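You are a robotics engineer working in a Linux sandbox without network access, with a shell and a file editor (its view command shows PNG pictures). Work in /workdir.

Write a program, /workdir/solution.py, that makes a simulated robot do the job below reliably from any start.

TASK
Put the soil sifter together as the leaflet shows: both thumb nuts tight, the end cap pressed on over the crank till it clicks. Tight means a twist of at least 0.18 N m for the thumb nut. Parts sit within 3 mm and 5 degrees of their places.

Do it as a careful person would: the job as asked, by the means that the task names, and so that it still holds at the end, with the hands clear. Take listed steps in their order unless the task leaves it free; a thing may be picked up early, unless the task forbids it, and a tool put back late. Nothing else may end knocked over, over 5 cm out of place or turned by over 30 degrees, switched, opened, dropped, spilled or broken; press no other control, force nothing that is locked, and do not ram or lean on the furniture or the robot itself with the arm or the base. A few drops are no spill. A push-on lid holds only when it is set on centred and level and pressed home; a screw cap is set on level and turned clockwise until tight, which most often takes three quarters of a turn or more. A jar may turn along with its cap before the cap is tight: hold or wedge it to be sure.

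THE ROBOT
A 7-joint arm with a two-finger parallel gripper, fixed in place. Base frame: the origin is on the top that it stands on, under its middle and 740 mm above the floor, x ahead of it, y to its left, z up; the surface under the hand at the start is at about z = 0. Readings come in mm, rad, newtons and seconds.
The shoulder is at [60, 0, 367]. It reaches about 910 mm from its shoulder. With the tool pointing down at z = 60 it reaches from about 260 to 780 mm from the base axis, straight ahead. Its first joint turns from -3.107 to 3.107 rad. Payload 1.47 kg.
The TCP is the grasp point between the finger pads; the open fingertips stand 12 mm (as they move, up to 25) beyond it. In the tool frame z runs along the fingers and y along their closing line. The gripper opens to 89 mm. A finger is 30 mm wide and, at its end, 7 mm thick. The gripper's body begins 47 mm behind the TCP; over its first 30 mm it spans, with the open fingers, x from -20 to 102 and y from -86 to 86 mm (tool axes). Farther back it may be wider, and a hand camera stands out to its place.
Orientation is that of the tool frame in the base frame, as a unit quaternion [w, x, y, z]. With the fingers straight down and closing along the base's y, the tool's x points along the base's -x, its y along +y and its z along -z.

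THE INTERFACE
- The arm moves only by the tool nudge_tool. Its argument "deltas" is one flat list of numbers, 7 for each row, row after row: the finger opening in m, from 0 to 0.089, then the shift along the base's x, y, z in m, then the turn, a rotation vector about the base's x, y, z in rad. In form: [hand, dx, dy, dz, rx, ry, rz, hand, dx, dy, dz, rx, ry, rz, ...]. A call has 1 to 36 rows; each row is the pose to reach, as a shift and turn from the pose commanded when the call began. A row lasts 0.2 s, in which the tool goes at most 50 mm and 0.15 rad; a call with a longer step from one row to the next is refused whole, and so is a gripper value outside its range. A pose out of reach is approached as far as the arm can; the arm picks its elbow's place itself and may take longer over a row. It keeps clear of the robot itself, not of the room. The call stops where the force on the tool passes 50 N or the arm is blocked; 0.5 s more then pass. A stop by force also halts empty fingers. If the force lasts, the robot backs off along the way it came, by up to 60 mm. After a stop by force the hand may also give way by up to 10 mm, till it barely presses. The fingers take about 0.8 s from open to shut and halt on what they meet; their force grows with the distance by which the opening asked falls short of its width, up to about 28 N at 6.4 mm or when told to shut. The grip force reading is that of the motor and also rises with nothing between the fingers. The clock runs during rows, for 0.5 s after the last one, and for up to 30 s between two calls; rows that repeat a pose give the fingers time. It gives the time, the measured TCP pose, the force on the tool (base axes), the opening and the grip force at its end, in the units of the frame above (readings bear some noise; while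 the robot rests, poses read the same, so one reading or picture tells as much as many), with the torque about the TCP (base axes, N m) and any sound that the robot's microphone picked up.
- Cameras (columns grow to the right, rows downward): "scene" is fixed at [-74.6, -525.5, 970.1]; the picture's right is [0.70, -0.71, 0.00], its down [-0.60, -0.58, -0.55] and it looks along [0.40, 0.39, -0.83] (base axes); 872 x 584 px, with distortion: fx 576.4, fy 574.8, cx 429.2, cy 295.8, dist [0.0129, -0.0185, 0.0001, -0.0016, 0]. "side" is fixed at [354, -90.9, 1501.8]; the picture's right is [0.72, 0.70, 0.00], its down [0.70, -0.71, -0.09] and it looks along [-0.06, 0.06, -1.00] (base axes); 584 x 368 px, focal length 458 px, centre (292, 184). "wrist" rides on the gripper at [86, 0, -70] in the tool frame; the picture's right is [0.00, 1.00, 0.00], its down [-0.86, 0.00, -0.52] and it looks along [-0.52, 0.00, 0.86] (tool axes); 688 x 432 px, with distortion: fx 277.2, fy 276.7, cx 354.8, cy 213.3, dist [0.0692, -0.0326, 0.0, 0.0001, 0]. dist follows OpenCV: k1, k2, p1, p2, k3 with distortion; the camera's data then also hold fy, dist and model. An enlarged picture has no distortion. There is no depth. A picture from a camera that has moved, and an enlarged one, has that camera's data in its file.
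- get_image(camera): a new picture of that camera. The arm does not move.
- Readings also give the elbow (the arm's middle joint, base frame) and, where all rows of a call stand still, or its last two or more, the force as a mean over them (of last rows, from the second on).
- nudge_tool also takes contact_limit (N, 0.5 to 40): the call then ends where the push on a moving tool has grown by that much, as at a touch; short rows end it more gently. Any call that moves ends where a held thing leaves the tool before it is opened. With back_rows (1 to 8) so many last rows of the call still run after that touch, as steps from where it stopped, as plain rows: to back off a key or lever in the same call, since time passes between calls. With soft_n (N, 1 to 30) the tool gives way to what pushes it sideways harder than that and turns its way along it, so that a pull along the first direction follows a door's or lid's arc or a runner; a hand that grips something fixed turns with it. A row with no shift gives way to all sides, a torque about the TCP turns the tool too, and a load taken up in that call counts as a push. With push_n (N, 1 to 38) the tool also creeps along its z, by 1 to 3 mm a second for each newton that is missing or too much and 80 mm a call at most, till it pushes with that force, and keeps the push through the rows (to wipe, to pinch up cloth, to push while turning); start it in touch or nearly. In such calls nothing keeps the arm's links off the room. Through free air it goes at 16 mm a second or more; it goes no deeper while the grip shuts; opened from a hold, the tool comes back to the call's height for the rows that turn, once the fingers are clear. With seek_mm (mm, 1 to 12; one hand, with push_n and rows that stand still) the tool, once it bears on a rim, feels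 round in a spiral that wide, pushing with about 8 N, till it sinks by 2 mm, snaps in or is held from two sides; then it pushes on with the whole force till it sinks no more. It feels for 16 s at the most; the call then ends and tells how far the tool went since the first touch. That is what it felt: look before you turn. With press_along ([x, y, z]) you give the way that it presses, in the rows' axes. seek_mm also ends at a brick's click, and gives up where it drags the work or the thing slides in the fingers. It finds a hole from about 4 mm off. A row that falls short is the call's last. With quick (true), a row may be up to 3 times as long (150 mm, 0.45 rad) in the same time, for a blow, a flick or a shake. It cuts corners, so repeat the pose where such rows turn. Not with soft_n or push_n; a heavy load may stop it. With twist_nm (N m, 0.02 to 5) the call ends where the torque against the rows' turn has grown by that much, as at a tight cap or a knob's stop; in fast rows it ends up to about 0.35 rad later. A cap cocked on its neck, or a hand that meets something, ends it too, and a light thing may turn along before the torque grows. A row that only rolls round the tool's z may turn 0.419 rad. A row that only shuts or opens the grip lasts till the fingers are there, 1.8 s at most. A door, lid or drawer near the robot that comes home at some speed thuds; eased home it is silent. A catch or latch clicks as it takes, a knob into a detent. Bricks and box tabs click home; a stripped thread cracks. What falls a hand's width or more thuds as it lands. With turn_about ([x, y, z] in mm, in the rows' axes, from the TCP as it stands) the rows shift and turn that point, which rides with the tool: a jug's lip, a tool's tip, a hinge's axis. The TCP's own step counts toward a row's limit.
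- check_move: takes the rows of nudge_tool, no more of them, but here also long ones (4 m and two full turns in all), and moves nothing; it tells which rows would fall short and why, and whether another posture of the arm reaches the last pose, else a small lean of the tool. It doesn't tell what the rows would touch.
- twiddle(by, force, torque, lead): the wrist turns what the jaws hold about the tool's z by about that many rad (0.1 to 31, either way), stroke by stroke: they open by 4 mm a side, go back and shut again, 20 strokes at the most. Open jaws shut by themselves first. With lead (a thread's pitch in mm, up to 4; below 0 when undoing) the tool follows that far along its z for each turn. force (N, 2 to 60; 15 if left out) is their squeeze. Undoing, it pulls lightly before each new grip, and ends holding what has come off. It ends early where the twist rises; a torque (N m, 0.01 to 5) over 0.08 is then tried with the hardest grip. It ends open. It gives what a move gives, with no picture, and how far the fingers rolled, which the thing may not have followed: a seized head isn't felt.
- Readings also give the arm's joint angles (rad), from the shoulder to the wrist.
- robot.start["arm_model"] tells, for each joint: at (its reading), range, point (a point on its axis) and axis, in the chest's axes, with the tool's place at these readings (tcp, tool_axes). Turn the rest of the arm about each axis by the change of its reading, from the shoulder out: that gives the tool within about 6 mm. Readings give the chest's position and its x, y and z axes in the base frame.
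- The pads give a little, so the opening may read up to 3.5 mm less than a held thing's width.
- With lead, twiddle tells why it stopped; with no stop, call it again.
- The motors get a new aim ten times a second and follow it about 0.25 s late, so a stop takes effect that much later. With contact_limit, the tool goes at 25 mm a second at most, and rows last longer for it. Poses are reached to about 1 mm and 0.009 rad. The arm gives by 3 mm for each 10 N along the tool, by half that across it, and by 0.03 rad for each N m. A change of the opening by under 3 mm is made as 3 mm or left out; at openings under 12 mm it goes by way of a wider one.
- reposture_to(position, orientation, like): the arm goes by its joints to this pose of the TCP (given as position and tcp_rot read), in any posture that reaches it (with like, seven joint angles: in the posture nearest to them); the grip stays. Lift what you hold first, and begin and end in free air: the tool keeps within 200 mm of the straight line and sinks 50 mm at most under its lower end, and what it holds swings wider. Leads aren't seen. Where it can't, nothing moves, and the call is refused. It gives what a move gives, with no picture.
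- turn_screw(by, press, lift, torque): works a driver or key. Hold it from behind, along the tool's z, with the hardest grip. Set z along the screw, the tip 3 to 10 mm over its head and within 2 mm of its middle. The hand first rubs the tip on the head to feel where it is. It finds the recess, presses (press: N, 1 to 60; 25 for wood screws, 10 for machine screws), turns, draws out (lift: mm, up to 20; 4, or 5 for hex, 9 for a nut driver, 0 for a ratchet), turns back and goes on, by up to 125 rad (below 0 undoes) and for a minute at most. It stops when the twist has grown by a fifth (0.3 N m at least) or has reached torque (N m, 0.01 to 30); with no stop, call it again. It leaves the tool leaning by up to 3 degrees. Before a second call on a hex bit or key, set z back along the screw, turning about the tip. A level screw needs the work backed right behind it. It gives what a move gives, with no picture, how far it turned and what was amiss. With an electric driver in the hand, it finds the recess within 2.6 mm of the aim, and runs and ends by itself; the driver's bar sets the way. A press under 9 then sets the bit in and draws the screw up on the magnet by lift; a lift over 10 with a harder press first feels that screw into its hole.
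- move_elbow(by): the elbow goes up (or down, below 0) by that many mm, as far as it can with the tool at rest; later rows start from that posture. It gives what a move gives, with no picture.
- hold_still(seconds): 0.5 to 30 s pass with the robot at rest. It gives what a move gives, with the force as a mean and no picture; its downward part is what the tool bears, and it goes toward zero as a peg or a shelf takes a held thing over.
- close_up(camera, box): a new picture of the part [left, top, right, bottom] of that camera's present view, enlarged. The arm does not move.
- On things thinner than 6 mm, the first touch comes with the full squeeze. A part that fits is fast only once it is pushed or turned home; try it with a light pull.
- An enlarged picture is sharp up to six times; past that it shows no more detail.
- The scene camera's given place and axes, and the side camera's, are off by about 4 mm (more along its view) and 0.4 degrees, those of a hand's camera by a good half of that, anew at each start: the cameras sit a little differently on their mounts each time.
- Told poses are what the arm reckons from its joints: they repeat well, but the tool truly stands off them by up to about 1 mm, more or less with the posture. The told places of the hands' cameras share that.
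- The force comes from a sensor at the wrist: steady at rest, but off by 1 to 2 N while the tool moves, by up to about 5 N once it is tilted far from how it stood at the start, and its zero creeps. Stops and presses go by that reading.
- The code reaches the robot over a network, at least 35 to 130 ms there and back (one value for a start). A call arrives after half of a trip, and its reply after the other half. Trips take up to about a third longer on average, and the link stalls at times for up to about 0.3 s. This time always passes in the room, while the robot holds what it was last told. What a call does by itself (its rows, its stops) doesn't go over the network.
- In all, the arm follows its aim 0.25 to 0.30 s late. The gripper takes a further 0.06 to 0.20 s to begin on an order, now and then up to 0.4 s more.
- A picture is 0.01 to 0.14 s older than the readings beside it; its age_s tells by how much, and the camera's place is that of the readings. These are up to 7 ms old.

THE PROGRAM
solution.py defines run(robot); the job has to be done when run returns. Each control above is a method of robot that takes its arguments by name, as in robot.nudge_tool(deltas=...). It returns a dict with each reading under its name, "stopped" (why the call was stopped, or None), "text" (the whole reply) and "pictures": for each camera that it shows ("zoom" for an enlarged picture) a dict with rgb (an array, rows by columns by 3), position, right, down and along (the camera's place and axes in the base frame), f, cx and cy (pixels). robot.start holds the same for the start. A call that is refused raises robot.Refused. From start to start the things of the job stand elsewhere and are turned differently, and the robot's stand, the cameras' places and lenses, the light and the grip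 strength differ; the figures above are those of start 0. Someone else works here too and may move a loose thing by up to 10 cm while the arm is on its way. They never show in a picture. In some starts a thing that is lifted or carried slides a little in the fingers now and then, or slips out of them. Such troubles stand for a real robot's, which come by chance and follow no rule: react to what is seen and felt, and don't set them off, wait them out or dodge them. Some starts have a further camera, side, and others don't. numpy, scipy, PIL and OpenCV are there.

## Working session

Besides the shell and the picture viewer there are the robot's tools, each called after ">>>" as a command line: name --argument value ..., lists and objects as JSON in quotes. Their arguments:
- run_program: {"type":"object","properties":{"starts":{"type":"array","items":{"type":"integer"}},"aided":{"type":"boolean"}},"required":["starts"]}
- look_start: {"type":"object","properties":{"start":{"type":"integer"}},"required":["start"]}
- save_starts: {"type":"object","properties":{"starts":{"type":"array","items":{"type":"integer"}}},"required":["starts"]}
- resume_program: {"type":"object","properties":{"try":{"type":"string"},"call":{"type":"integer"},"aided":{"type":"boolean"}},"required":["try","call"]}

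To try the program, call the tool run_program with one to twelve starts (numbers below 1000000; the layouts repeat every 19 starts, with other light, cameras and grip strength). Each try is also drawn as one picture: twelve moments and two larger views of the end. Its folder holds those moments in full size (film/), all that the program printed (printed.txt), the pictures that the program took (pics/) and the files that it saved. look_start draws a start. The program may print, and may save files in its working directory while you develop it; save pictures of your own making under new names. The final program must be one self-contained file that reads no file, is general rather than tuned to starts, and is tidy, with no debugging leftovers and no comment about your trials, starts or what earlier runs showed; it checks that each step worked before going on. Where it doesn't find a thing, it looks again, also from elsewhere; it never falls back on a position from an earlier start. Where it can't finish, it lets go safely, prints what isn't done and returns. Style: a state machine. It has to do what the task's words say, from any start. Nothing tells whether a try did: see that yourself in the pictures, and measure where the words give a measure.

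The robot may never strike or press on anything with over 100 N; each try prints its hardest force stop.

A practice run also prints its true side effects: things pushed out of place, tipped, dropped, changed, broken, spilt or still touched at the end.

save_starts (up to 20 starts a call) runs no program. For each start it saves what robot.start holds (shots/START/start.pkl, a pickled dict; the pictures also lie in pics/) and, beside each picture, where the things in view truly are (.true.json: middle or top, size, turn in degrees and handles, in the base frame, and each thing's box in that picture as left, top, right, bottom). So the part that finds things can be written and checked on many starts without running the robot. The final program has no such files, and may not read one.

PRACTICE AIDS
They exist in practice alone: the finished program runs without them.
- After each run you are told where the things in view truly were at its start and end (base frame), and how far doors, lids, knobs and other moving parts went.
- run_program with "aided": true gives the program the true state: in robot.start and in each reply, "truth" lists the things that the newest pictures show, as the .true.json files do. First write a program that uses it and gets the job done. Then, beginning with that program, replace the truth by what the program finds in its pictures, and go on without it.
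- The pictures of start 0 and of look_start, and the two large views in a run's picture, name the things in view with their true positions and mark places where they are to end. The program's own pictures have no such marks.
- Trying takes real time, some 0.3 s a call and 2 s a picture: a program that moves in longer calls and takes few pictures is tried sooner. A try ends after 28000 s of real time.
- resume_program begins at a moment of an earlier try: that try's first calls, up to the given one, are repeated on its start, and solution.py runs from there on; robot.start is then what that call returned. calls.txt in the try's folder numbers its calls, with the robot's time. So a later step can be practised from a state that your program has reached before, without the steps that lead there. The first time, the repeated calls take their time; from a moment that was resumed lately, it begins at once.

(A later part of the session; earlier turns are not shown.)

```bash
cd /workdir; cat src/i_grip.py; cat src/h_bench.py
```

```text
# ---------------------------------------------------------------- planning the holds

BACK = 60.0
LIFT = 70.0
LET_GO = 14.0
STEEPEST = 1.1


class Grasp:
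    """A hold on a part: the tool's pose in the part's frame, the part's width there, and the opening to come with."""

    def __init__(self, tool, width, opening, direct):
        self.tool, self.width, self.opening, self.direct = tool, width, opening, direct

    def load(self, kind):
        return carry(inverse(self.tool), kind.balls)


def padded_hand(opening):
    return np.vstack([finger_balls(opening), palm_balls(opening) + (0, 0, 0, 4)])


def cheapest_first(entries, surcharge):
    """Yields items by their cost plus a surcharge, which is only worked out where it may matter."""
    found = []
    for cost, item in sorted(entries, key=lambda entry: entry[0]):
        while found and found[0][0] < cost + 0.6:
            yield found.pop(0)[1]
        cost += surcharge(item)
        if cost < math.inf:
            found = sorted(found + [(cost, item)], key=lambda entry: entry[0])
    yield from (item for _, item in found)


class Holds:
    """Plans how to take a part, where to set it down for a new hold, and how to hold it at its seat."""

    def __init__(self, bench, part):
        self.bench, self.part, self.kind = bench, part, part.kind
        self.ground, self.things = bench.ground(), bench.things(part) + PEDESTAL + COLUMN
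        self.planner = Planner([TABLE] + bench.things(part))
        self.efforts = {}

    def seating(self, grasp):
        """The easiest of the part's like turns at its seat for a hold: its cost, and the turn."""
        part, options = self.part, [(math.inf, np.eye(4))]
        folds = self.kind.folds or 24
        for turned in (spin(2 * PI * i / folds) for i in range(folds)):
            tool = self.bench.stand @ part.seat @ turned @ grasp.tool
            key = tuple(np.round(tool[:3, :2].ravel(), 2)) + tuple(np.round(tool[:3, 3]))
            if key not in self.efforts:
                sweep = [tool @ spin(angle) for angle in ((0, 0.3, 0.6, 0.9) if self.kind is NUT else (0,))]
                room = clearance(carry(np.array(sweep), padded_hand(grasp.width + LET_GO)), self.things).min()
                above = shift(z=part.hover + 35 - part.seat[2, 3]) @ tool
                self.efforts[key] = self.planner.effort(above, sweep) + max(0.0, 6 - room) / 4 if room > 0.5 else math.inf
            options.append((self.efforts[key], turned))
        return min(options, key=lambda option: option[0])

    def access(self, tools, width):
        """For holds on the part as it lies: what the nearness of other things costs, and the openings to come with."""
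        tools = self.part.place @ tools
        own = [solid.moved(self.part.place) for solid in self.kind.solids]
        cost, opening = np.full(len(tools), np.inf), np.zeros(len(tools))
        floor = clearance(carry(tools, padded_hand(width)), self.ground, 5.0)
        live = np.nonzero(floor > 0.9)[0]
        if len(live):
            live = live[clearance(carry(tools[live], padded_hand(width + 3)), own + self.things, 5.0) > 0.7]
        for toll, spare in ((0, 26), (0.4, 16), (1.2, 9)) if len(live) else ():
            way = tools[live, None] @ np.array([shift(z=-back) for back in (0, 15, 35, BACK)])
            balls = carry(way, padded_hand(width + spare))
            room = np.minimum(clearance(balls, self.things + own, 8.0), clearance(balls, self.ground, 8.0) + 3).min(1)
            price = np.where((room > 1.4) & (clearance(balls[:, 0], self.ground, 5.0) > 0.9), toll + (8 - room) / 5, np.inf)
            better = price < cost[live]
            cost[live[better]], opening[live[better]] = price[better], width + spare
        return cost + np.maximum(0, 2 - floor) / 2, opening

    def way_up(self, tool):
        """How far the part has to be drawn sideways before it can be lifted past what overhangs it; None if it can't be."""
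        balls = carry(self.part.place, self.kind.balls)
        overhangs = PEDESTAL + COLUMN + self.bench.walls()
        lifts = np.array([shift(z=z) for z in np.linspace(6, LIFT, 8)])
        slides = [np.zeros(3)] + [length * direction(angle) for length in (12, 24, 36, 50) for angle in AROUND[::2]]
        for slide in slides:
            if clearance(carry(shift(*slide) @ lifts, balls), overhangs, 10.0).min() > 5:
                if not slide.any() or clearance(carry(shift(*slide) @ tool, padded_hand(30)), self.things) > 3:
                    return slide
        return None

    def reach(self, grasp):
        """How awkward a hold is for the arm; those that went wrong before count as worse."""
        tool = self.part.place @ grasp.tool
        again = sum(gap(tool, other)[0] < 15 and gap(tool, other)[1] < 0.5 for other in self.part.failed)
        return self.planner.effort(tool @ shift(z=-BACK), [tool, shift(z=LIFT) @ tool]) + 3 * again

    def direct(self):
        """Yields the holds along the part's axis in which it can go straight to its seat."""
        site, entries = self.kind.sites[0], []
        for side in site.headings if tilt(self.part.place) < 0.8 else ():
            rises = np.array([0, 2, 3.6])
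            tools = np.array([pose(about_z(side) @ DOWN, (0, 0, site.heights[0] + rise + fingertip(site.width))) for rise in rises])
            cost, opening = self.access(tools, site.width)
            best = (cost + rises / 2).argmin()
            if cost[best] < math.inf:
                blind = 2.5 * (self.kind is CRANK and side == 0)
                entries.append((cost[best] + blind, Grasp(tools[best], site.width, opening[best], True)))
        return cheapest_first(entries, lambda grasp: self.reach(grasp) + self.seating(grasp)[0])

    def landing(self, tools, width):
        """For holds of one attitude: the cost of setting the part down, and which of its directions then points up."""
        kind, tool_up = self.kind, -tools[0, :3, 2]
        hand = carry(tools, np.vstack([padded_hand(width), padded_hand(width + LET_GO)]))
        goals = [(kind.rests[0], 0, kind.wobble), (tool_up, 14, 0)]
        if norm(tool_up[:2]) > 0.1:
            goals.append((unit(tool_up * (1, 1, 0)), 6, kind.wobble / 2))
        costs, ups = [], []
        for goal, toll, wobble in goals:
            apart = angle_between(goal, tool_up)
            for left in {0, min(apart, wobble / 2), min(apart, wobble)}:
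                up = turn(left * unit(np.cross(goal, tool_up))) @ goal
                drop = np.maximum(0, (kind.corners @ up).min() - (hand[..., :3] @ up - hand[..., 3]).min(-1))
                costs.append(toll + 3 * left + 1.5 * (apart - left) ** 2 + drop / 3 + 20 * (drop > 8) + 20 * (apart - left > STEEPEST))
                ups.append(up)
        return np.min(costs, 0), np.array(ups)[np.argmin(costs, 0)]

    def pads(self, site, rot):
        """For an attitude of the hand: tool poses whose pads cover a site, and how many mm of it they cover."""
        place, middle = self.part.place, np.array([site.x, 0, np.mean(site.heights)])
        rise = place[2, :3] @ rot
        sunk = (finger_balls(site.width + 9)[:, :3] - fingertip(site.width) * Z) @ rise
        height = apply(place, middle)[2] - apply(place, self.kind.corners)[:, 2].min() + sunk.min() - 1.8
        spots = np.array([(x, 0, min(14, (height + x * rise[0]) / -rise[2]) - less) for x in range(-12, 13, 3) for less in (0, 2, 4.5, 9)])
        on_pad = (np.arange(*site.heights) + 0.5 - middle[2])[:, None] * rot[2] - spots[:, None]
        cover = ((np.abs(on_pad[..., 0]) < 14) & (on_pad[..., 2] < -1) & (on_pad[..., 2] > -33)).sum(1)
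        return np.array([pose(rot, middle + rot @ (spot - fingertip(site.width) * Z)) for spot in spots[cover >= 5]]), cover[cover >= 5]

    def slanted(self):
        """Yields holds from any side in which the part can be set down in a better way or place."""
        entries = []
        for site in self.kind.sites:
            for side, slant in itertools.product(site.headings, np.arange(-18, 18) * PI / 18):
                rot = about_z(side) @ about_y(slant) @ DOWN
                rise = self.part.place[2, :3] @ rot
                lean = math.acos(np.clip(-rise[2], -1, 1))
                tools, cover = self.pads(site, rot) if lean < STEEPEST and abs(rise[1]) < 0.42 else ((), ())
                if len(tools) and len(postures(self.part.place @ tools[0])):
                    cost = self.landing(tools, site.width)[0] + np.maximum(0, 14 - cover) / 3 + 1.5 * lean ** 2 + 3 * abs(rise[1])
                    entries.append((cost.min(), (tools, cost, site.width)))
        chosen = []
        for least, (tools, cost, width) in sorted(entries, key=lambda entry: entry[0]):
            if len(chosen) > 60 and least > sorted(price for price, _ in chosen)[30]:
                break
            price, opening = self.access(tools, width)
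            best = (cost + price).argmin()
            if price[best] < math.inf:
                chosen.append((cost[best] + price[best], Grasp(tools[best], width, opening[best], False)))
        return cheapest_first(chosen, self.reach)

    def grasps(self):
        """Yields holds, with the slide that must come before the lift."""
        for plans in (self.direct, self.slanted):
            for grasp in itertools.islice(plans(), 3):
                slide = self.way_up(self.part.place @ grasp.tool)
                if slide is not None:
                    yield grasp, slide

    def touchdown(self, grasp, spot, side):
        """The tool pose at which the part or the fingers meet a board at a spot, with the tool's y at a heading."""
        place = pose(swing(self.landing(grasp.tool[None], grasp.width)[1][0], Z)) @ shift(*-self.kind.middle)
        place = spin(side - heading((place @ grasp.tool)[:3, 1])) @ place
        low = min(apply(place, self.kind.corners)[:, 2].min(), apply(place @ grasp.tool, finger_balls(grasp.width)[:, :3])[:, 2].min())
        return shift(spot[0], spot[1], BOARD_TOP - low) @ place @ grasp.tool

    def touchdowns(self, grasp, tool):
        """Yields free spots on the boards and headings for the hand there, the handiest from a tool pose first."""
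        edge = self.kind.radius + 25
        grid = [(x, y, BOARD_TOP) for x in range(-120, 121, 30) for y in range(-120, 121, 30) if abs(x) < 160 - edge and abs(y) < 150 - edge]
        spots = np.concatenate([apply(place, grid) for _, place in self.bench.boards])
        free = clearance(np.c_[spots + 10 * Z, np.full(len(spots), self.kind.radius)][:, None], self.things)
        cost = np.abs(range_from(spots, SHOULDER) - 430) / 120 + range_from(spots, tool[:3, 3]) / 500 + np.maximum(0, 60 - free) / 12
        lying = self.landing(grasp.tool[None], grasp.width)[1][0, 2] < 0.8
        entries = [(cost[i] + abs(wrap(side - heading(tool[:3, 1]))) / 4 + 4 * lying * abs(math.sin(side - heading(spots[i] - SHOULDER))),
                    (spots[i], side)) for i in np.argsort(cost)[:14] if free[i] > 8 for side in AROUND[::2]]

        def effort(entry):
            down = self.touchdown(grasp, *entry)
            if clearance(carry(down, padded_hand(grasp.width + LET_GO)), self.things) < 10:
                return math.inf
            return self.planner.effort(shift(z=LIFT) @ down, [down, down @ shift(z=-BACK)])

        return cheapest_first(entries, effort)


# ---------------------------------------------------------------- what is known of the table

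ROBOT_SCREEN = (block((-142, 142), (-134, 218), (0, 100)) + lathe([(0, 100), (70, 100), (70, 300), (0, 300)], 12, 60)).bare()
KEEP_OUT = [box((206, 600), (-3000, 3000), (0, 2000)), box((-2000, 600), (-1000, -630), (0, 2000)), tube(0, 135, (0, 600), 108, 555)]
LOW_AIR = box((-3000, 3000), (-3000, 3000), (0, 25))
GOOD_FIT = 0.58


class Part:
    """One part of the sifter, with its seat and some heights of its origin in the stand's frame.

    It is aimed at its mate from the height hover, led over to its own seat at the height threaded,
    and stops by itself at the height rest. play is the step in which it feels for its way in.
    """

    def __init__(self, kind, seat, hover, mate=None, threaded=None, rest=None, play=1.0):
        self.kind, self.seat, self.hover, self.mate = kind, seat, hover, mate
        self.threaded, self.rest, self.play = threaded, rest or seat[2, 3], play
        self.place = self.sits = self.near = None
        self.doubt, self.done, self.setbacks, self.failed = 0.0, False, 0, []

    def somewhere(self, near, doubt):
        """Notes that the part lies loose within some distance of a point."""
        self.place, self.sits, self.done, self.near, self.doubt = None, None, False, near, doubt


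def parts_list():
    """The leaflet's steps. The drum goes a little toward the knob, against the lean that the crank gives the paddle."""
    drum = Part(DRUM, shift(0, 0.8, 58) @ spin(PI), 152)
    paddle = Part(PADDLE, shift(0, 0, 78), 152, drum)
    return [drum, Part(MESH, shift(0, 0, 71), 152, drum), paddle, Part(BRIDGE, shift(0, 0, 118), 182, paddle, 143, play=0.8),
            Part(NUT, shift(STUD, 0, 128), 158, rest=135), Part(NUT, shift(-STUD, 0, 128), 158, rest=135),
            Part(CRANK, shift(0, 0, 137) @ spin(PI / 2), 180, paddle, play=0.5),
            Part(CAP, shift(0, 0, 155), 184, paddle, 159.5, 156.3)]


class Bench:
    """Where the fixtures, the stand and the parts are thought to be."""

    def __init__(self):
        self.stand = self.leaflet = None
        self.boards, self.parts = [], parts_list()

    def placed(self, but=None):
        """The stand and the parts that were seen from near, as kinds and poses."""
        parts = [(part.kind, part.place if part.sits is None else self.stand @ part.sits) for part in self.parts if part is not but]
        return [(STAND, self.stand)] + [entry for entry in parts if entry[1] is not None]

    def ground(self):
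        return [TABLE] + [kind.solids[0].moved(place) for kind, place in self.boards]

    def walls(self):
        """The leaflet, and the room behind it and far to its sides, which the arm keeps out of."""
        return [solid.moved(self.leaflet) for solid in LEAFLET.solids + KEEP_OUT]

    def things(self, but=None):
        solids = self.walls() + [solid.moved(place) for kind, place in self.boards for solid in kind.solids[1:]]
        solids += [solid.moved(place) for kind, place in self.placed(but) for solid in kind.solids]
        for part in self.parts:
            if part is not but and part.place is None and part.sits is None and part.near is not None:
                solids.append(tube(0, part.kind.radius + 10, (0, 25 + part.kind.corners[:, 2].max()), *part.near[:2]))
        return solids

    def planner(self, opening, but=None, load=None):
        return Planner([TABLE, LOW_AIR] + self.things(but), opening, load)

    def screens(self, point, but=None):
        """The surfaces near a point that may hide something there."""
        near = [kind.shape.moved(place).bare() for kind, place in self.placed(but) if norm((place[:3, 3] - point)[:2]) < 120 + kind.radius]
        return sum(near, ROBOT_SCREEN)

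    def within(self, points):
        """Which points lie in the working area."""
        local = apply(inverse(self.leaflet), points)
        return (local[..., 0] < 200) & (local[..., 0] > -480) & (np.abs(local[..., 1]) < 625)


def range_from(points, point):
    return np.linalg.norm((points - point)[..., :2], axis=-1)


class Scout:
    """Finds the fixtures and the parts with the hand camera."""

    def __init__(self, arm, eye, bench):
        self.arm, self.eye, self.bench = arm, eye, bench
        self.cast = None

    def sweep(self, planner):
        """Wide pictures from high up, all round the robot's front."""
        views, side = [], math.copysign(PI / 2, self.arm.q[6])
        for outward in np.linspace(-1.5, 1.5, 6):
            station = self.eye.station(SHOULDER * (1, 1, 0) + 360 * direction(outward), 510, outward - side, 0, 0.35)
            if self.arm.travel(planner, station):
                views.append(self.eye.shoot())
        if len(views) < 3:
            raise Setback("could not look round")
        return views

    def look(self, point, radius, count, but=None, earlier=()):
        """Pictures of a ball of the room from several directions."""
        views, planner = list(earlier), self.bench.planner(self.arm.opening)
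        for _ in range(count):
            views.append(self.eye.visit(planner, point, radius, views, self.bench.things(but)))
        return views

    def find_stand(self, views, middle, half):
        found = guesses(STAND, views, self.cast, middle, half, ROBOT_SCREEN, lambda points: range_from(points, middle) < half, (0,))
        place, score = locate(STAND, views, [place for _, place in found[:6]], ROBOT_SCREEN)
        if score < 0.5:
            raise Setback("the stand is not to be seen")
        return pose(about_z(heading(place[:3, 0])), place[:3, 3] * (1, 1, 0))

    def find_fixtures(self, views):
        """Finds the boards on either side of the stand, and the leaflet behind them."""
        bench, boards = self.bench, []
        middle, screen = bench.stand[:3, 3], ROBOT_SCREEN + STAND.shape.moved(bench.stand)

        def beside(points):
            apart = [range_from(points, board[:3, 3]) > 450 for board in boards]
            return np.all([range_from(points, middle) > 200, range_from(points, middle) < 440] + apart, 0)

        for _ in BOARDS:
            boards.append(guesses(BOARDS[0], views, self.cast, middle, 620, ROBOT_SCREEN, beside, (0,))[0][1])
        boards.sort(key=lambda board: -heading(board[:3, 3] - SHOULDER))
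        ahead = heading(boards[0][:3, 3] - boards[1][:3, 3]) - PI / 2
        boards = [board @ spin(PI / 2 * round(wrap(ahead - heading(board[:3, 0])) / (PI / 2))) for board in boards]
        bench.boards = [(kind, fit(kind.shape, board, views, (20, 10, 5, 3), (30, 30, 0.3, 0.002, 0.002, 0.3), screen)[0])
                        for kind, board in zip(BOARDS, boards)]
        between = pose(about_z(ahead), np.mean([place[:3, 3] for _, place in bench.boards], 0))
        tries = [between @ shift(x, y) @ spin(angle) for x in (175, 205) for y in (-25, 0, 25) for angle in (-0.03, 0.03)]
        fits = [fit(LEAFLET.shape, place, views, (24, 12, 6, 3), (40, 40, 0.3, 0.003, 0.003, 0.1), screen, 200) for place in tries]
        bench.leaflet, score = max(fits, key=lambda result: result[1])
        if score < 0.4:
            raise Setback("the leaflet is not to be seen")

    def survey(self):
        """Finds the stand and the fixtures, calibrates the camera on the stand, and notes where the parts seem to lie."""
        bench = self.bench
        views = self.sweep(Planner([box((-3000, 3000), (-3000, 3000), (0, 300))]) if bench.leaflet is None else bench.planner(FULL_OPENING))
        self.cast = colour_cast(views)
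        bench.stand = self.find_stand(views, 300 * X, 700)
        self.find_fixtures(views)
        for part in bench.parts:
            part.somewhere(self.spot(part, views, bench.stand[:3, 3], 700, []), 15)
        close = self.look(apply(bench.stand, STAND.middle), STAND.radius + 20, 3)
        bench.stand, self.eye.mount = calibrate(STAND.shape, self.find_stand(close, bench.stand[:3, 3], 260), close + views, self.eye.mount)
        self.find_fixtures(views)

    def allowed(self, part, middle, radius, shunned):
        """A test for the points at which a part may be: not where its twin is, nor where it was sought in vain."""
        twins = [other for other in self.bench.parts if other.kind is part.kind and other is not part and other.near is not None]
        barred = shunned + [other.near for other in twins]
        return lambda points: np.all([self.bench.within(points), range_from(points, middle) < radius]
                                     + [range_from(points, point) > 22 for point in barred], 0)

    def candidates(self, part, views, middle, radius, shunned):
        """First guesses at a part's pose within a radius of a point, the best first."""
        bench, kind = self.bench, part.kind
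        screen, grounds = ROBOT_SCREEN + LEAFLET.shape.moved(bench.leaflet).bare(), (0, BOARD_TOP, 21)
        if radius < 300 and range_from(middle, bench.stand[:3, 3]) < 110 + radius and part.setbacks and kind is not BRIDGE:
            grounds += (58, 75, 128)
        else:
            screen += STAND.shape.moved(bench.stand).bare()
        grounds = grounds if radius < 300 else (15 if kind is BRIDGE else 5,)
        allowed = self.allowed(part, middle, radius, shunned)
        return guesses(kind, views, self.cast, middle, radius + kind.radius / 2 + 35, screen, allowed, grounds)

    def spot(self, part, views, middle, radius, shunned):
        """The likeliest point for a part in some pictures, or None."""
        contrast, place = self.candidates(part, views, middle, radius, shunned)[0]
        return apply(place, part.kind.middle) if contrast > 0.1 else None

    def inspect(self, part, point):
        """Looks at a point from near, and notes the part's pose if it is there."""
        kind = part.kind
        part.somewhere(point, 15)
        radius = kind.radius + (35 if kind is CRANK else 22)
        views = self.look(point, radius, 2, part)
        for last in (False, True):
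            found = self.candidates(part, views, point, kind.radius / 2 + 25, [])
            if found[0][0] < 0.1:
                break
            tries = [place for contrast, place in found if contrast > found[0][0] / 2]
            place, score = locate(kind, views, tries, self.bench.screens(point, part))
            if score > (GOOD_FIT if last else GOOD_FIT + 0.07):
                part.place, part.near = place, apply(place, kind.middle)
                return True
            if not last:
                views = self.look(apply(found[0][1], kind.middle), radius, 1, part, views)
        part.somewhere(None, 0)
        return False

    def search(self, part):
        """Looks for a loose part: where it is thought to be, round about there, and then all over the table."""
        near, shunned = part.near, []
        if near is not None and part.doubt < 30 and self.inspect(part, near):
            return
        for wide in (True,) if near is None else (False, True):
            middle, radius = (self.bench.stand[:3, 3], 700) if wide else (near, 170)
            views = self.sweep(self.bench.planner(self.arm.opening)) if wide else self.look(near, 150, 2, part)
            for _ in range(3 if wide else 2):
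                point = self.spot(part, views, middle, radius, shunned)
                if point is None:
                    break
                if self.inspect(part, point):
                    return
                shunned.append(point)
        part.somewhere(apply(self.bench.stand, STAND.middle) if near is None else None, 150)
        raise Setback(f"the {part.kind.name} is not to be seen")

    def track_stand(self, view, hiding):
        """Fits the stand anew in a picture; false if it is not where it was."""
        bench = self.bench
        level = pose(about_z(heading(bench.stand[:3, 0])), bench.stand[:3, 3] * (1, 1, 0))
        others = sum((kind.shape.moved(place).bare() for kind, place in bench.placed()[1:]), hiding + ROBOT_SCREEN)
        place, score = fit(STAND.shape, level, [view], (6, 3, 1.5), (5, 5, 1, 0.002, 0.002, 0.05), others)
        if score > 0.5:
            bench.stand = place
        return score > 0.5

    def refind_stand(self):
        """Looks for the stand round about where it was, and keeps to the same end of it."""
        bench = self.bench
        place = self.find_stand(self.look(apply(bench.stand, STAND.middle), 220, 2), bench.stand[:3, 3], 300)
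        bench.stand = place if place[:3, 0] @ bench.stand[:3, 0] > 0 else place @ spin(PI)

    def track_sitting(self, part, views, hiding, free=0.3):
        """Fits a part that was put in anew; gives the share of its edges that agree."""
        bench = self.bench
        place = bench.stand @ part.sits
        slack = (2, 2, free, 0.02, 0.02, 0.1)
        place, score = fit(part.kind.shape, place, views, (4, 2, 1.2), slack, bench.screens(place[:3, 3], part) + hiding)
        if score > 0.4:
            part.sits = inverse(bench.stand) @ place
        return score
```

```bash
cd /workdir; cat src/a_geom.py src/b_shape.py src/c_vision.py
```

```text
"""Assembles the soil sifter: drum, mesh, paddle, bridge, two thumb nuts, crank and end cap.

Parts are found by their colour, and their poses are fitted to the edges in the hand camera's
pictures. A part that lies tipped or far away is first stood up on a free spot. Lengths are in mm,
angles in rad, and poses are 4 x 4 matrices in the base frame.
"""
import functools
import itertools
import math

import cv2
import numpy as np
from scipy.spatial import ConvexHull
from scipy.spatial.transform import Rotation

PI = math.pi
X, Y, Z = np.eye(3)


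class Setback(Exception):
    """A step did not work out; the state machine looks again and repeats it."""


# ---------------------------------------------------------------- geometry

def pose(rot=None, at=(0, 0, 0)):
    matrix = np.eye(4)
    if rot is not None:
        matrix[:3, :3] = rot
    matrix[:3, 3] = at
    return matrix


def shift(x=0.0, y=0.0, z=0.0):
    return pose(at=(x, y, z))


def inverse(matrix):
    rot = matrix[:3, :3].T
    return pose(rot, -rot @ matrix[:3, 3])


def apply(matrix, points):
    return np.asarray(points, float) @ matrix[:3, :3].T + matrix[:3, 3]


def turn(vector):
    return cv2.Rodrigues(np.asarray(vector, float))[0]


def turn_vector(rot):
    return Rotation.from_matrix(rot).as_rotvec()


def about_z(angle):
    rot = np.zeros(np.shape(angle) + (3, 3))
    rot[..., 0, 0] = rot[..., 1, 1] = np.cos(angle)
    rot[..., 1, 0], rot[..., 0, 1], rot[..., 2, 2] = np.sin(angle), -np.sin(angle), 1
    return rot


def about_y(angle):
    rot = np.zeros(np.shape(angle) + (3, 3))
    rot[..., 0, 0] = rot[..., 2, 2] = np.cos(angle)
    rot[..., 0, 2], rot[..., 2, 0], rot[..., 1, 1] = np.sin(angle), -np.sin(angle), 1
    return rot


def spin(angle):
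    return pose(about_z(angle))


def wrap(angle, period=2 * PI):
    return (angle + period / 2) % period - period / 2


def norm(vector):
    return float(np.linalg.norm(vector))


def unit(vector):
    return np.asarray(vector, float) / max(norm(vector), 1e-9)


def heading(vector):
    return math.atan2(vector[1], vector[0])


def direction(angle):
    return np.array([math.cos(angle), math.sin(angle), 0.0])


def angle_between(a, b):
    return math.acos(np.clip(unit(a) @ unit(b), -1, 1))


def tilt(matrix):
    return angle_between(matrix[:3, 2], Z)


def swing(a, b):
    """The shortest turn that takes direction a to direction b."""
    axis = np.cross(a, b)
    return turn(unit(axis if norm(axis) > 1e-9 else np.cross(a, [0.6, 0.8, 0])) * angle_between(a, b))


def levelled(matrix):
    return pose(swing(matrix[:3, 2], Z) @ matrix[:3, :3], matrix[:3, 3])


def blend(a, b, share):
    rot = turn(share * turn_vector(b[:3, :3] @ a[:3, :3].T)) @ a[:3, :3]
    return pose(rot, a[:3, 3] + share * (b[:3, 3] - a[:3, 3]))


def gap(a, b):
    """Distance and angle between two poses."""
    return norm(a[:3, 3] - b[:3, 3]), norm(turn_vector(a[:3, :3] @ b[:3, :3].T))


def reading_pose(reading):
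    w, x, y, z = reading["tcp_rot"]
    return pose(Rotation.from_quat([x, y, z, w]).as_matrix(), reading["position"])


class Box:
    """A solid for collision checks."""

    def __init__(self, size, place):
        self.half, self.place = np.asarray(size, float) / 2, place
        self.reach = norm(self.half)

    def moved(self, matrix):
        return Box(2 * self.half, matrix @ self.place)

    def distance(self, points):
        over = np.abs((points - self.place[:3, 3]) @ self.place[:3, :3]) - self.half
        return np.linalg.norm(np.maximum(over, 0), axis=-1) + np.minimum(over.max(-1), 0)


class Tube:
    """A hollow or, with no inner radius, a full cylinder for collision checks."""

    def __init__(self, inner, outer, height, place):
        self.inner, self.outer, self.height, self.place = inner, outer, height, place
        self.reach = math.hypot(outer, height / 2)

    def moved(self, matrix):
        return Tube(self.inner, self.outer, self.height, matrix @ self.place)

    def distance(self, points):
        local = (points - self.place[:3, 3]) @ self.place[:3, :3]
        radius = np.hypot(local[..., 0], local[..., 1])
        side = np.maximum(radius - self.outer, self.inner - radius) if self.inner else radius - self.outer
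        end = np.abs(local[..., 2]) - self.height / 2
        return np.hypot(np.maximum(side, 0), np.maximum(end, 0)) + np.minimum(np.maximum(side, end), 0)


def box(xs, ys, zs):
    return Box([np.ptp(xs), np.ptp(ys), np.ptp(zs)], shift(np.mean(xs), np.mean(ys), np.mean(zs)))


def tube(inner, outer, zs, x=0.0, y=0.0):
    return Tube(inner, outer, np.ptp(zs), shift(x, y, np.mean(zs)))


def clearance(balls, solids, limit=80.0):
    """The least gap, up to limit, between balls (x, y, z, radius) and solids, along the last row axis."""
    least = np.full(balls.shape[:-2], limit)
    flat = balls.reshape(-1, 4)
    middle = (flat[:, :3].min(0) + flat[:, :3].max(0)) / 2
    reach = (np.linalg.norm(flat[:, :3] - middle, axis=1) + flat[:, 3]).max() + limit
    for solid in solids:
        if norm(solid.place[:3, 3] - middle) < reach + solid.reach:
            least = np.minimum(least, (solid.distance(balls[..., :3]) - balls[..., 3]).min(-1))
    return least


def carry(matrix, balls):
    """Balls of a frame at one pose of it, or at many."""
    at = balls[:, :3] @ np.swapaxes(matrix[..., :3, :3], -1, -2) + matrix[..., None, :3, 3]
    return np.concatenate([at, np.broadcast_to(balls[:, 3:], at.shape[:-1] + (1,))], -1)


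# ---------------------------------------------------------------- shapes

class Shape:
    """A surface of flat four-cornered faces, with the edges that a camera may see of it."""

    def __init__(self, faces=(), edges=(), sides=(), creased=()):
        self.faces = np.reshape(faces, (-1, 4, 3)).astype(float)
        self.edges = np.reshape(edges, (-1, 2, 3)).astype(float)
        self.sides = np.reshape(sides, (-1, 2, 3)).astype(float)
        self.creased = np.array(creased, bool).ravel()

    def __add__(self, other):
        return Shape(*(np.concatenate([getattr(self, k), getattr(other, k)]) for k in ("faces", "edges", "sides", "creased")))

    def moved(self, matrix):
        return Shape(apply(matrix, self.faces), apply(matrix, self.edges), self.sides @ matrix[:3, :3].T, self.creased)

    def bare(self):
        """The same surface as a mere screen, without edges."""
        return Shape(self.faces)


def normals(faces):
    out = np.cross(faces[..., 2, :] - faces[..., 0, :], faces[..., 3, :] - faces[..., 1, :])
    return out / np.maximum(np.linalg.norm(out, axis=-1, keepdims=True), 1e-12)


def loft(rings):
    """The surface through rings of points; each runs anticlockwise, and they rise on the outer side."""
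    rings = np.asarray(rings, float)
    onward = np.roll(rings, -1, 1)
    faces = np.stack([rings[:-1], onward[:-1], onward[1:], rings[1:]], 2)
    out = normals(faces)
    edges = np.concatenate([np.stack([rings[1:-1], onward[1:-1]], 2), np.stack([rings[:-1], rings[1:]], 2)])
    sides = np.concatenate([np.stack([out[:-1], out[1:]], 2), np.stack([np.roll(out, 1, 1), out], 2)])
    return Shape(faces, edges, sides, (sides[..., 0, :] * sides[..., 1, :]).sum(-1) < 0.85)


def circle(radius, count=32):
    angles = np.arange(count) * 2 * PI / count
    return radius * np.c_[np.cos(angles), np.sin(angles)]


def at_height(outline, z):
    return np.c_[outline, np.full(len(outline), z)]


def lathe(profile, count=32, x=0.0):
    """A turned surface; the profile of (radius, height) runs outward below and inward on top."""
    return loft([at_height(circle(r, count) + (x, 0), z) for r, z in profile])


def prism(outline, low, high):
    outline = np.asarray(outline, float)
    middle = np.tile(outline.mean(0), (len(outline), 1))
    return loft([at_height(middle, low), at_height(outline, low), at_height(outline, high), at_height(middle, high)])


def oblong(xs, ys):
    return np.array([(xs[0], ys[0]), (xs[1], ys[0]), (xs[1], ys[1]), (xs[0], ys[1])], float)


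def block(xs, ys, zs):
    return prism(oblong(xs, ys), *zs)


def mouth(outline, z, facing):
    """The rim of a hole in a face that looks up (1) or down (-1)."""
    points = at_height(outline, z)
    return Shape((), np.stack([points, np.roll(points, -1, 0)], 1), np.tile(facing * Z, (len(points), 2, 1)), [True] * len(points))


def slab(a, b, thickness, low, high):
    """An upright plate between two points of the plane."""
    a, b = np.asarray(a, float), np.asarray(b, float)
    across = unit([a[1] - b[1], b[0] - a[0]]) * thickness / 2
    return prism([a - across, b - across, b + across, a + across], low, high)


def repeated(shape, count):
    return sum((shape.moved(spin(2 * PI * i / count)) for i in range(1, count)), shape)


def finger_shape(opening):
    """A screen, a little too large, for what the fingers hide from the hand camera."""
    tip, inner = fingertip(opening), opening / 2
    finger = (block((-16, 16), (inner - 0.2, inner + 8.5), (tip - 42, tip + 0.6))
              + block((-10, 10), (inner + 7, inner + 15), (tip - 44, tip - 7))
              + block((-16, 16), (inner - 6, inner + 22), (tip - 70, tip - 37)))
    return repeated(finger, 2).bare()


def finger_edges():
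    """Straight stretches of the outline of the wide open fingers, as the hand camera sees them."""
    left = np.array([[(-15, 45.13, -18), (-15, 45.13, 6)], [(-11, 44.5, 10.7), (11, 44.5, 10.7)], [(15, 52.7, -8), (15, 52.7, 6)]])
    return Shape((), np.concatenate([left, left * (1, -1, 1)]), np.tile(-Z, (6, 2, 1)), [True] * 6)


# ---------------------------------------------------------------- seeing

NARROWING = np.array([0.6, 0.45, 0.35, 0.25, 0.18, 0.13])


def camera_pose(picture):
    axes = np.stack([picture["right"], picture["down"], picture["along"]], 1)
    return pose(Rotation.from_matrix(axes).as_matrix(), picture["position"])


class View:
    """A picture of the hand camera, without distortion; mount is how the camera truly sits on the tool."""

    def __init__(self, picture, tool, mount, opening):
        self.tool, self.camera = tool, tool @ mount
        self.focal, self.centre = picture["f"], np.array([picture["cx"], picture["cy"]]) - 0.5
        self.rgb = picture["rgb"]
        self.size = np.array(self.rgb.shape[1::-1])
        self.fingers = finger_shape(opening).moved(tool)
        self.tone = np.log(cv2.GaussianBlur(self.rgb.astype(np.float32), (0, 0), 0.8) + 25)

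    def local(self, points):
        return (points - self.camera[:3, 3]) @ self.camera[:3, :3]

    def pixels(self, local):
        return self.focal * local[..., :2] / np.maximum(local[..., 2:], 1.0) + self.centre

    def project(self, points):
        return self.pixels(self.local(points))

    def ray(self, pixel):
        flat = (np.asarray(pixel, float) - self.centre) / self.focal
        return np.concatenate([flat, np.ones(flat.shape[:-1] + (1,))], -1) @ self.camera[:3, :3].T

    def on_level(self, pixel, z):
        ray = self.ray(pixel)
        return self.camera[:3, 3] + ray * (z - self.camera[2, 3]) / np.minimum(ray[..., 2:], -1e-6)

    def shows(self, pixels, border=0):
        return ((pixels > border) & (pixels < self.size - 1 - border)).all(-1)

    def grain(self, point):
        """Millimetres to a pixel at a point."""
        return max(self.local(point)[2], 1.0) / self.focal

    def facing(self, faces):
        local = self.local(faces)
        return local[((normals(local) * local[:, 0]).sum(1) < 0) & (local[..., 2].min(1) > 5)]

    def silhouette(self, shape):
        mask = np.zeros(self.rgb.shape[:2], np.uint8)
        for corners in np.clip(self.pixels(self.facing(shape.faces)) * 8, -1e6, 1e6).astype(np.int32):
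            cv2.fillConvexPoly(mask, corners, 1, cv2.LINE_8, 3)
        return mask > 0

    def hidden(self, points, faces):
        """Which points lie behind any of the faces."""
        local, faces = self.local(points), self.facing(faces)
        spots, corners = self.pixels(local).astype(np.float32), self.pixels(faces).astype(np.float32)
        low, high = corners.min(1), corners.max(1)
        u, v = spots[:, :1], spots[:, 1:]
        point, face = np.nonzero((u >= low[:, 0]) & (u <= high[:, 0]) & (v >= low[:, 1]) & (v <= high[:, 1]))
        rim, to_spot = (np.roll(corners, -1, 1) - corners)[face], spots[point, None] - corners[face]
        inside = (rim[..., 0] * to_spot[..., 1] - rim[..., 1] * to_spot[..., 0] <= 1e-3).all(1)
        point, face = point[inside], face[inside]
        out = normals(faces)[face]
        share = (out * faces[face, 0]).sum(1) / np.minimum((out * local[point]).sum(1), -1e-9)
        behind = np.zeros(len(points), bool)
        behind[point[(1 - share) * local[point, 2] > 0.6]] = True
        return behind

    def outline(self, shape, others, most):
        """Points on the visible edges of a shape: their places, edges, shares along them and picture normals."""
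        front = ((self.camera[:3, 3] - shape.edges.mean(1))[:, None] * shape.sides).sum(-1) > 0
        ends = self.local(shape.edges)
        live = np.nonzero(((front[:, 0] != front[:, 1]) | (shape.creased & front.any(1))) & (ends[..., 2].min(1) > 5))[0]
        ends = self.pixels(ends[live])
        run = ends[:, 1] - ends[:, 0]
        length = np.linalg.norm(run, axis=1) + 1e-9
        weight = np.minimum(length, 900) * (self.shows(ends, -100).any(1) | (length > 200))
        total = np.cumsum(np.r_[0, weight])
        marks = np.arange(0.5, total[-1], max(3.0, total[-1] / most))
        slot = np.searchsorted(total, marks) - 1
        edge, share = live[slot], (marks - total[slot]) / weight[slot]
        points = shape.edges[edge, 0] + share[:, None] * (shape.edges[edge, 1] - shape.edges[edge, 0])
        across = np.c_[-run[slot, 1], run[slot, 0]] / length[slot, None]
        keep = np.nonzero(self.shows(self.project(points), 5))[0]
        if len(shape.faces):
            keep = keep[~self.hidden(points[keep], np.concatenate([shape.faces, others.faces, self.fingers.faces]))]
        return points[keep], edge[keep], share[keep], across[keep]

    def steps(self, pixels, across, reach, count=4):
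        """The strongest steps of tone along each normal: their offsets in pixels and their weights."""
        offsets = np.arange(-reach - 2, reach + 3, dtype=np.float32)
        line = pixels[:, None] + offsets[:, None] * across[:, None]
        along = np.c_[across[:, 1], -across[:, 0]][:, None]
        lanes = [cv2.remap(self.tone, (line + k * along).astype(np.float32), None, cv2.INTER_LINEAR,
                           borderMode=cv2.BORDER_REPLICATE) for k in (-2, 0, 2)]
        tone = sum(lanes) / 3
        slope = np.linalg.norm(tone[:, 2:] - tone[:, :-2], axis=-1) / 2
        sideways = np.linalg.norm(lanes[2] - lanes[0], axis=-1)[:, 2:-2] / 4
        left, middle, right = slope[:, :-2], slope[:, 1:-1], slope[:, 2:]
        strength = np.where((middle > left) & (middle >= right), np.maximum(middle - 1.5 * sideways - 0.004, 0), 0)
        fine = offsets[2:-2] + 0.5 * (left - right) / np.minimum(left - 2 * middle + right, -1e-9)
        best = np.argsort(-strength * (1 - 0.5 * (offsets[2:-2] / reach) ** 2), axis=1)[:, :count]
        strength = np.take_along_axis(strength, best, 1)
        return np.clip(np.take_along_axis(fine, best, 1), -reach - 1, reach + 1), strength / (strength + 0.025)


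class Match:
    """The edge points of a posed shape in one view, with the picture's steps near them."""

    def __init__(self, view, shape, place, others, reach, most):
        points, self.edge, self.share, self.across = view.outline(shape.moved(place), others, most)
        self.view, self.points = view, apply(inverse(place), points)
        self.grain = view.grain(points.mean(0)) if len(points) else 1.0
        if len(points):
            pixels = view.project(points)
            offsets, self.weights = view.steps(pixels, self.across, int(np.clip(reach / self.grain, 3, 60)))
            self.marks = offsets + (pixels * self.across).sum(1)[:, None]

    def misses(self, place):
        return self.marks - (self.view.project(apply(place, self.points)) * self.across).sum(1)[:, None]

    def pull(self, place, spread):
        """For each point: the miss in mm, its weight, and its slope against a shift of the point."""
        misses = self.misses(place)
        belief = self.weights * np.exp(-0.5 * (misses / max(spread / self.grain, 0.8)) ** 2)
        total = belief.sum(1)
        local = self.view.local(apply(place, self.points))
        slope = np.c_[self.across, -(self.across * local[:, :2]).sum(1) / local[:, 2]] * self.view.focal / local[:, 2:]
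        weight = total / (total + 0.25) * min(1.0, 150 / len(total)) / (0.5 + spread) ** 2
        return self.grain * (belief * misses).sum(1) / (total + 1e-9), weight, self.grain * slope

    def support(self, place):
        return (np.minimum(1, 2 * self.weights) * np.exp(-0.5 * (self.misses(place) / max(0.3 / self.grain, 1.1)) ** 2)).max(1)


def fit(shape, place, views, reaches=(6, 3, 1.5), slack=(20, 20, 20, 1, 1, 1), others=None, most=500, pivot=None, axes=None):
    """Moves a shape until its edges lie on those of the pictures; gives its pose and the share of edges that agree.

    slack tells how far it may shift (mm) and turn (rad) about the pivot, in the base's axes or the given ones.
    Each view has a little play of its own.
    """
    others, begin = others or Shape(), place
    pivot = shape.faces.mean((0, 1)) if pivot is None else pivot
    stiffness = np.diag(1 / np.square(np.r_[slack, np.full(3 * len(views), 0.25 if len(views) > 1 else 0.01)]))
    if axes is not None:
        both = np.kron(np.eye(2), axes)
        stiffness[:6, :6] = both @ stiffness[:6, :6] @ both.T
    plays = np.zeros((len(views), 3))
    for reach in reaches:
        matches = [(i, Match(view, shape, shift(*plays[i]) @ place, others, reach, most)) for i, view in enumerate(views)]
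        matches = [(i, match) for i, match in matches if len(match.points) > 5]
        if not matches:
            return place, 0.0
        for spread in reach * NARROWING:
            middle = apply(place, pivot)
            drift = np.r_[middle - apply(begin, pivot), turn_vector(place[:3, :3] @ begin[:3, :3].T), plays.ravel()]
            matrix, vector = stiffness.copy(), -stiffness @ drift
            for i, match in matches:
                miss, weight, slope = match.pull(shift(*plays[i]) @ place, spread)
                slope = slope @ match.view.camera[:3, :3].T
                rows = np.zeros((len(miss), len(drift)))
                rows[:, :6] = np.c_[slope, np.cross(apply(place, match.points) - middle, slope)]
                rows[:, 6 + 3 * i:9 + 3 * i] = slope
                matrix += rows.T @ (rows * weight[:, None])
                vector += rows.T @ (weight * miss)
            step = np.linalg.solve(matrix, vector)
            place = shift(*(middle + step[:3])) @ pose(turn(step[3:6])) @ shift(*-middle) @ place
            plays = plays + step[6:].reshape(-1, 3)
    return place, float(np.concatenate([match.support(shift(*plays[i]) @ place) for i, match in matches]).mean())


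def calibrate(shape, place, views, mount):
    """Finds how the hand camera truly sits, from views of the open fingers and of a shape that stands on the table."""
    stiffness = np.diag(1 / np.square([30, 30, 1, 0.002, 0.002, 1, 3, 3, 3, 0.006, 0.006, 0.006]))
    place, total = pose(about_z(heading(place[:3, 0])), place[:3, 3] * (1, 1, 0)), np.zeros(12)
    for reach in (7, 5, 3, 2, 1.2):
        matches = [(Match(view, shape, place, Shape(), reach, 700), None) for view in views]
        matches += [(Match(view, finger_edges(), view.tool, Shape(), reach, 100), view.tool) for view in views]
        for spread in reach * NARROWING:
            matrix, vector = stiffness.copy(), -stiffness @ total
            for match, tool in (entry for entry in matches if len(entry[0].points) > 5):
                at = place if tool is None else tool
                miss, weight, slope = match.pull(at, spread)
                points, outer = apply(at, match.points), slope @ match.view.camera[:3, :3].T * (tool is None)
                rows = np.c_[outer, np.cross(points - place[:3, 3], outer), -slope, -np.cross(match.view.local(points), slope)]
                matrix += rows.T @ (rows * weight[:, None])
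                vector += rows.T @ (weight * miss)
            step = np.linalg.solve(matrix, vector)
            total += step
            place = pose(turn(step[3:6]) @ place[:3, :3], place[:3, 3] + step[:3])
            mount = mount @ pose(turn(step[9:]), step[6:9])
            for view in views:
                view.camera = view.tool @ mount
    return pose(about_z(heading(place[:3, 0])), place[:3, 3] * (1, 1, 0)), mount
```

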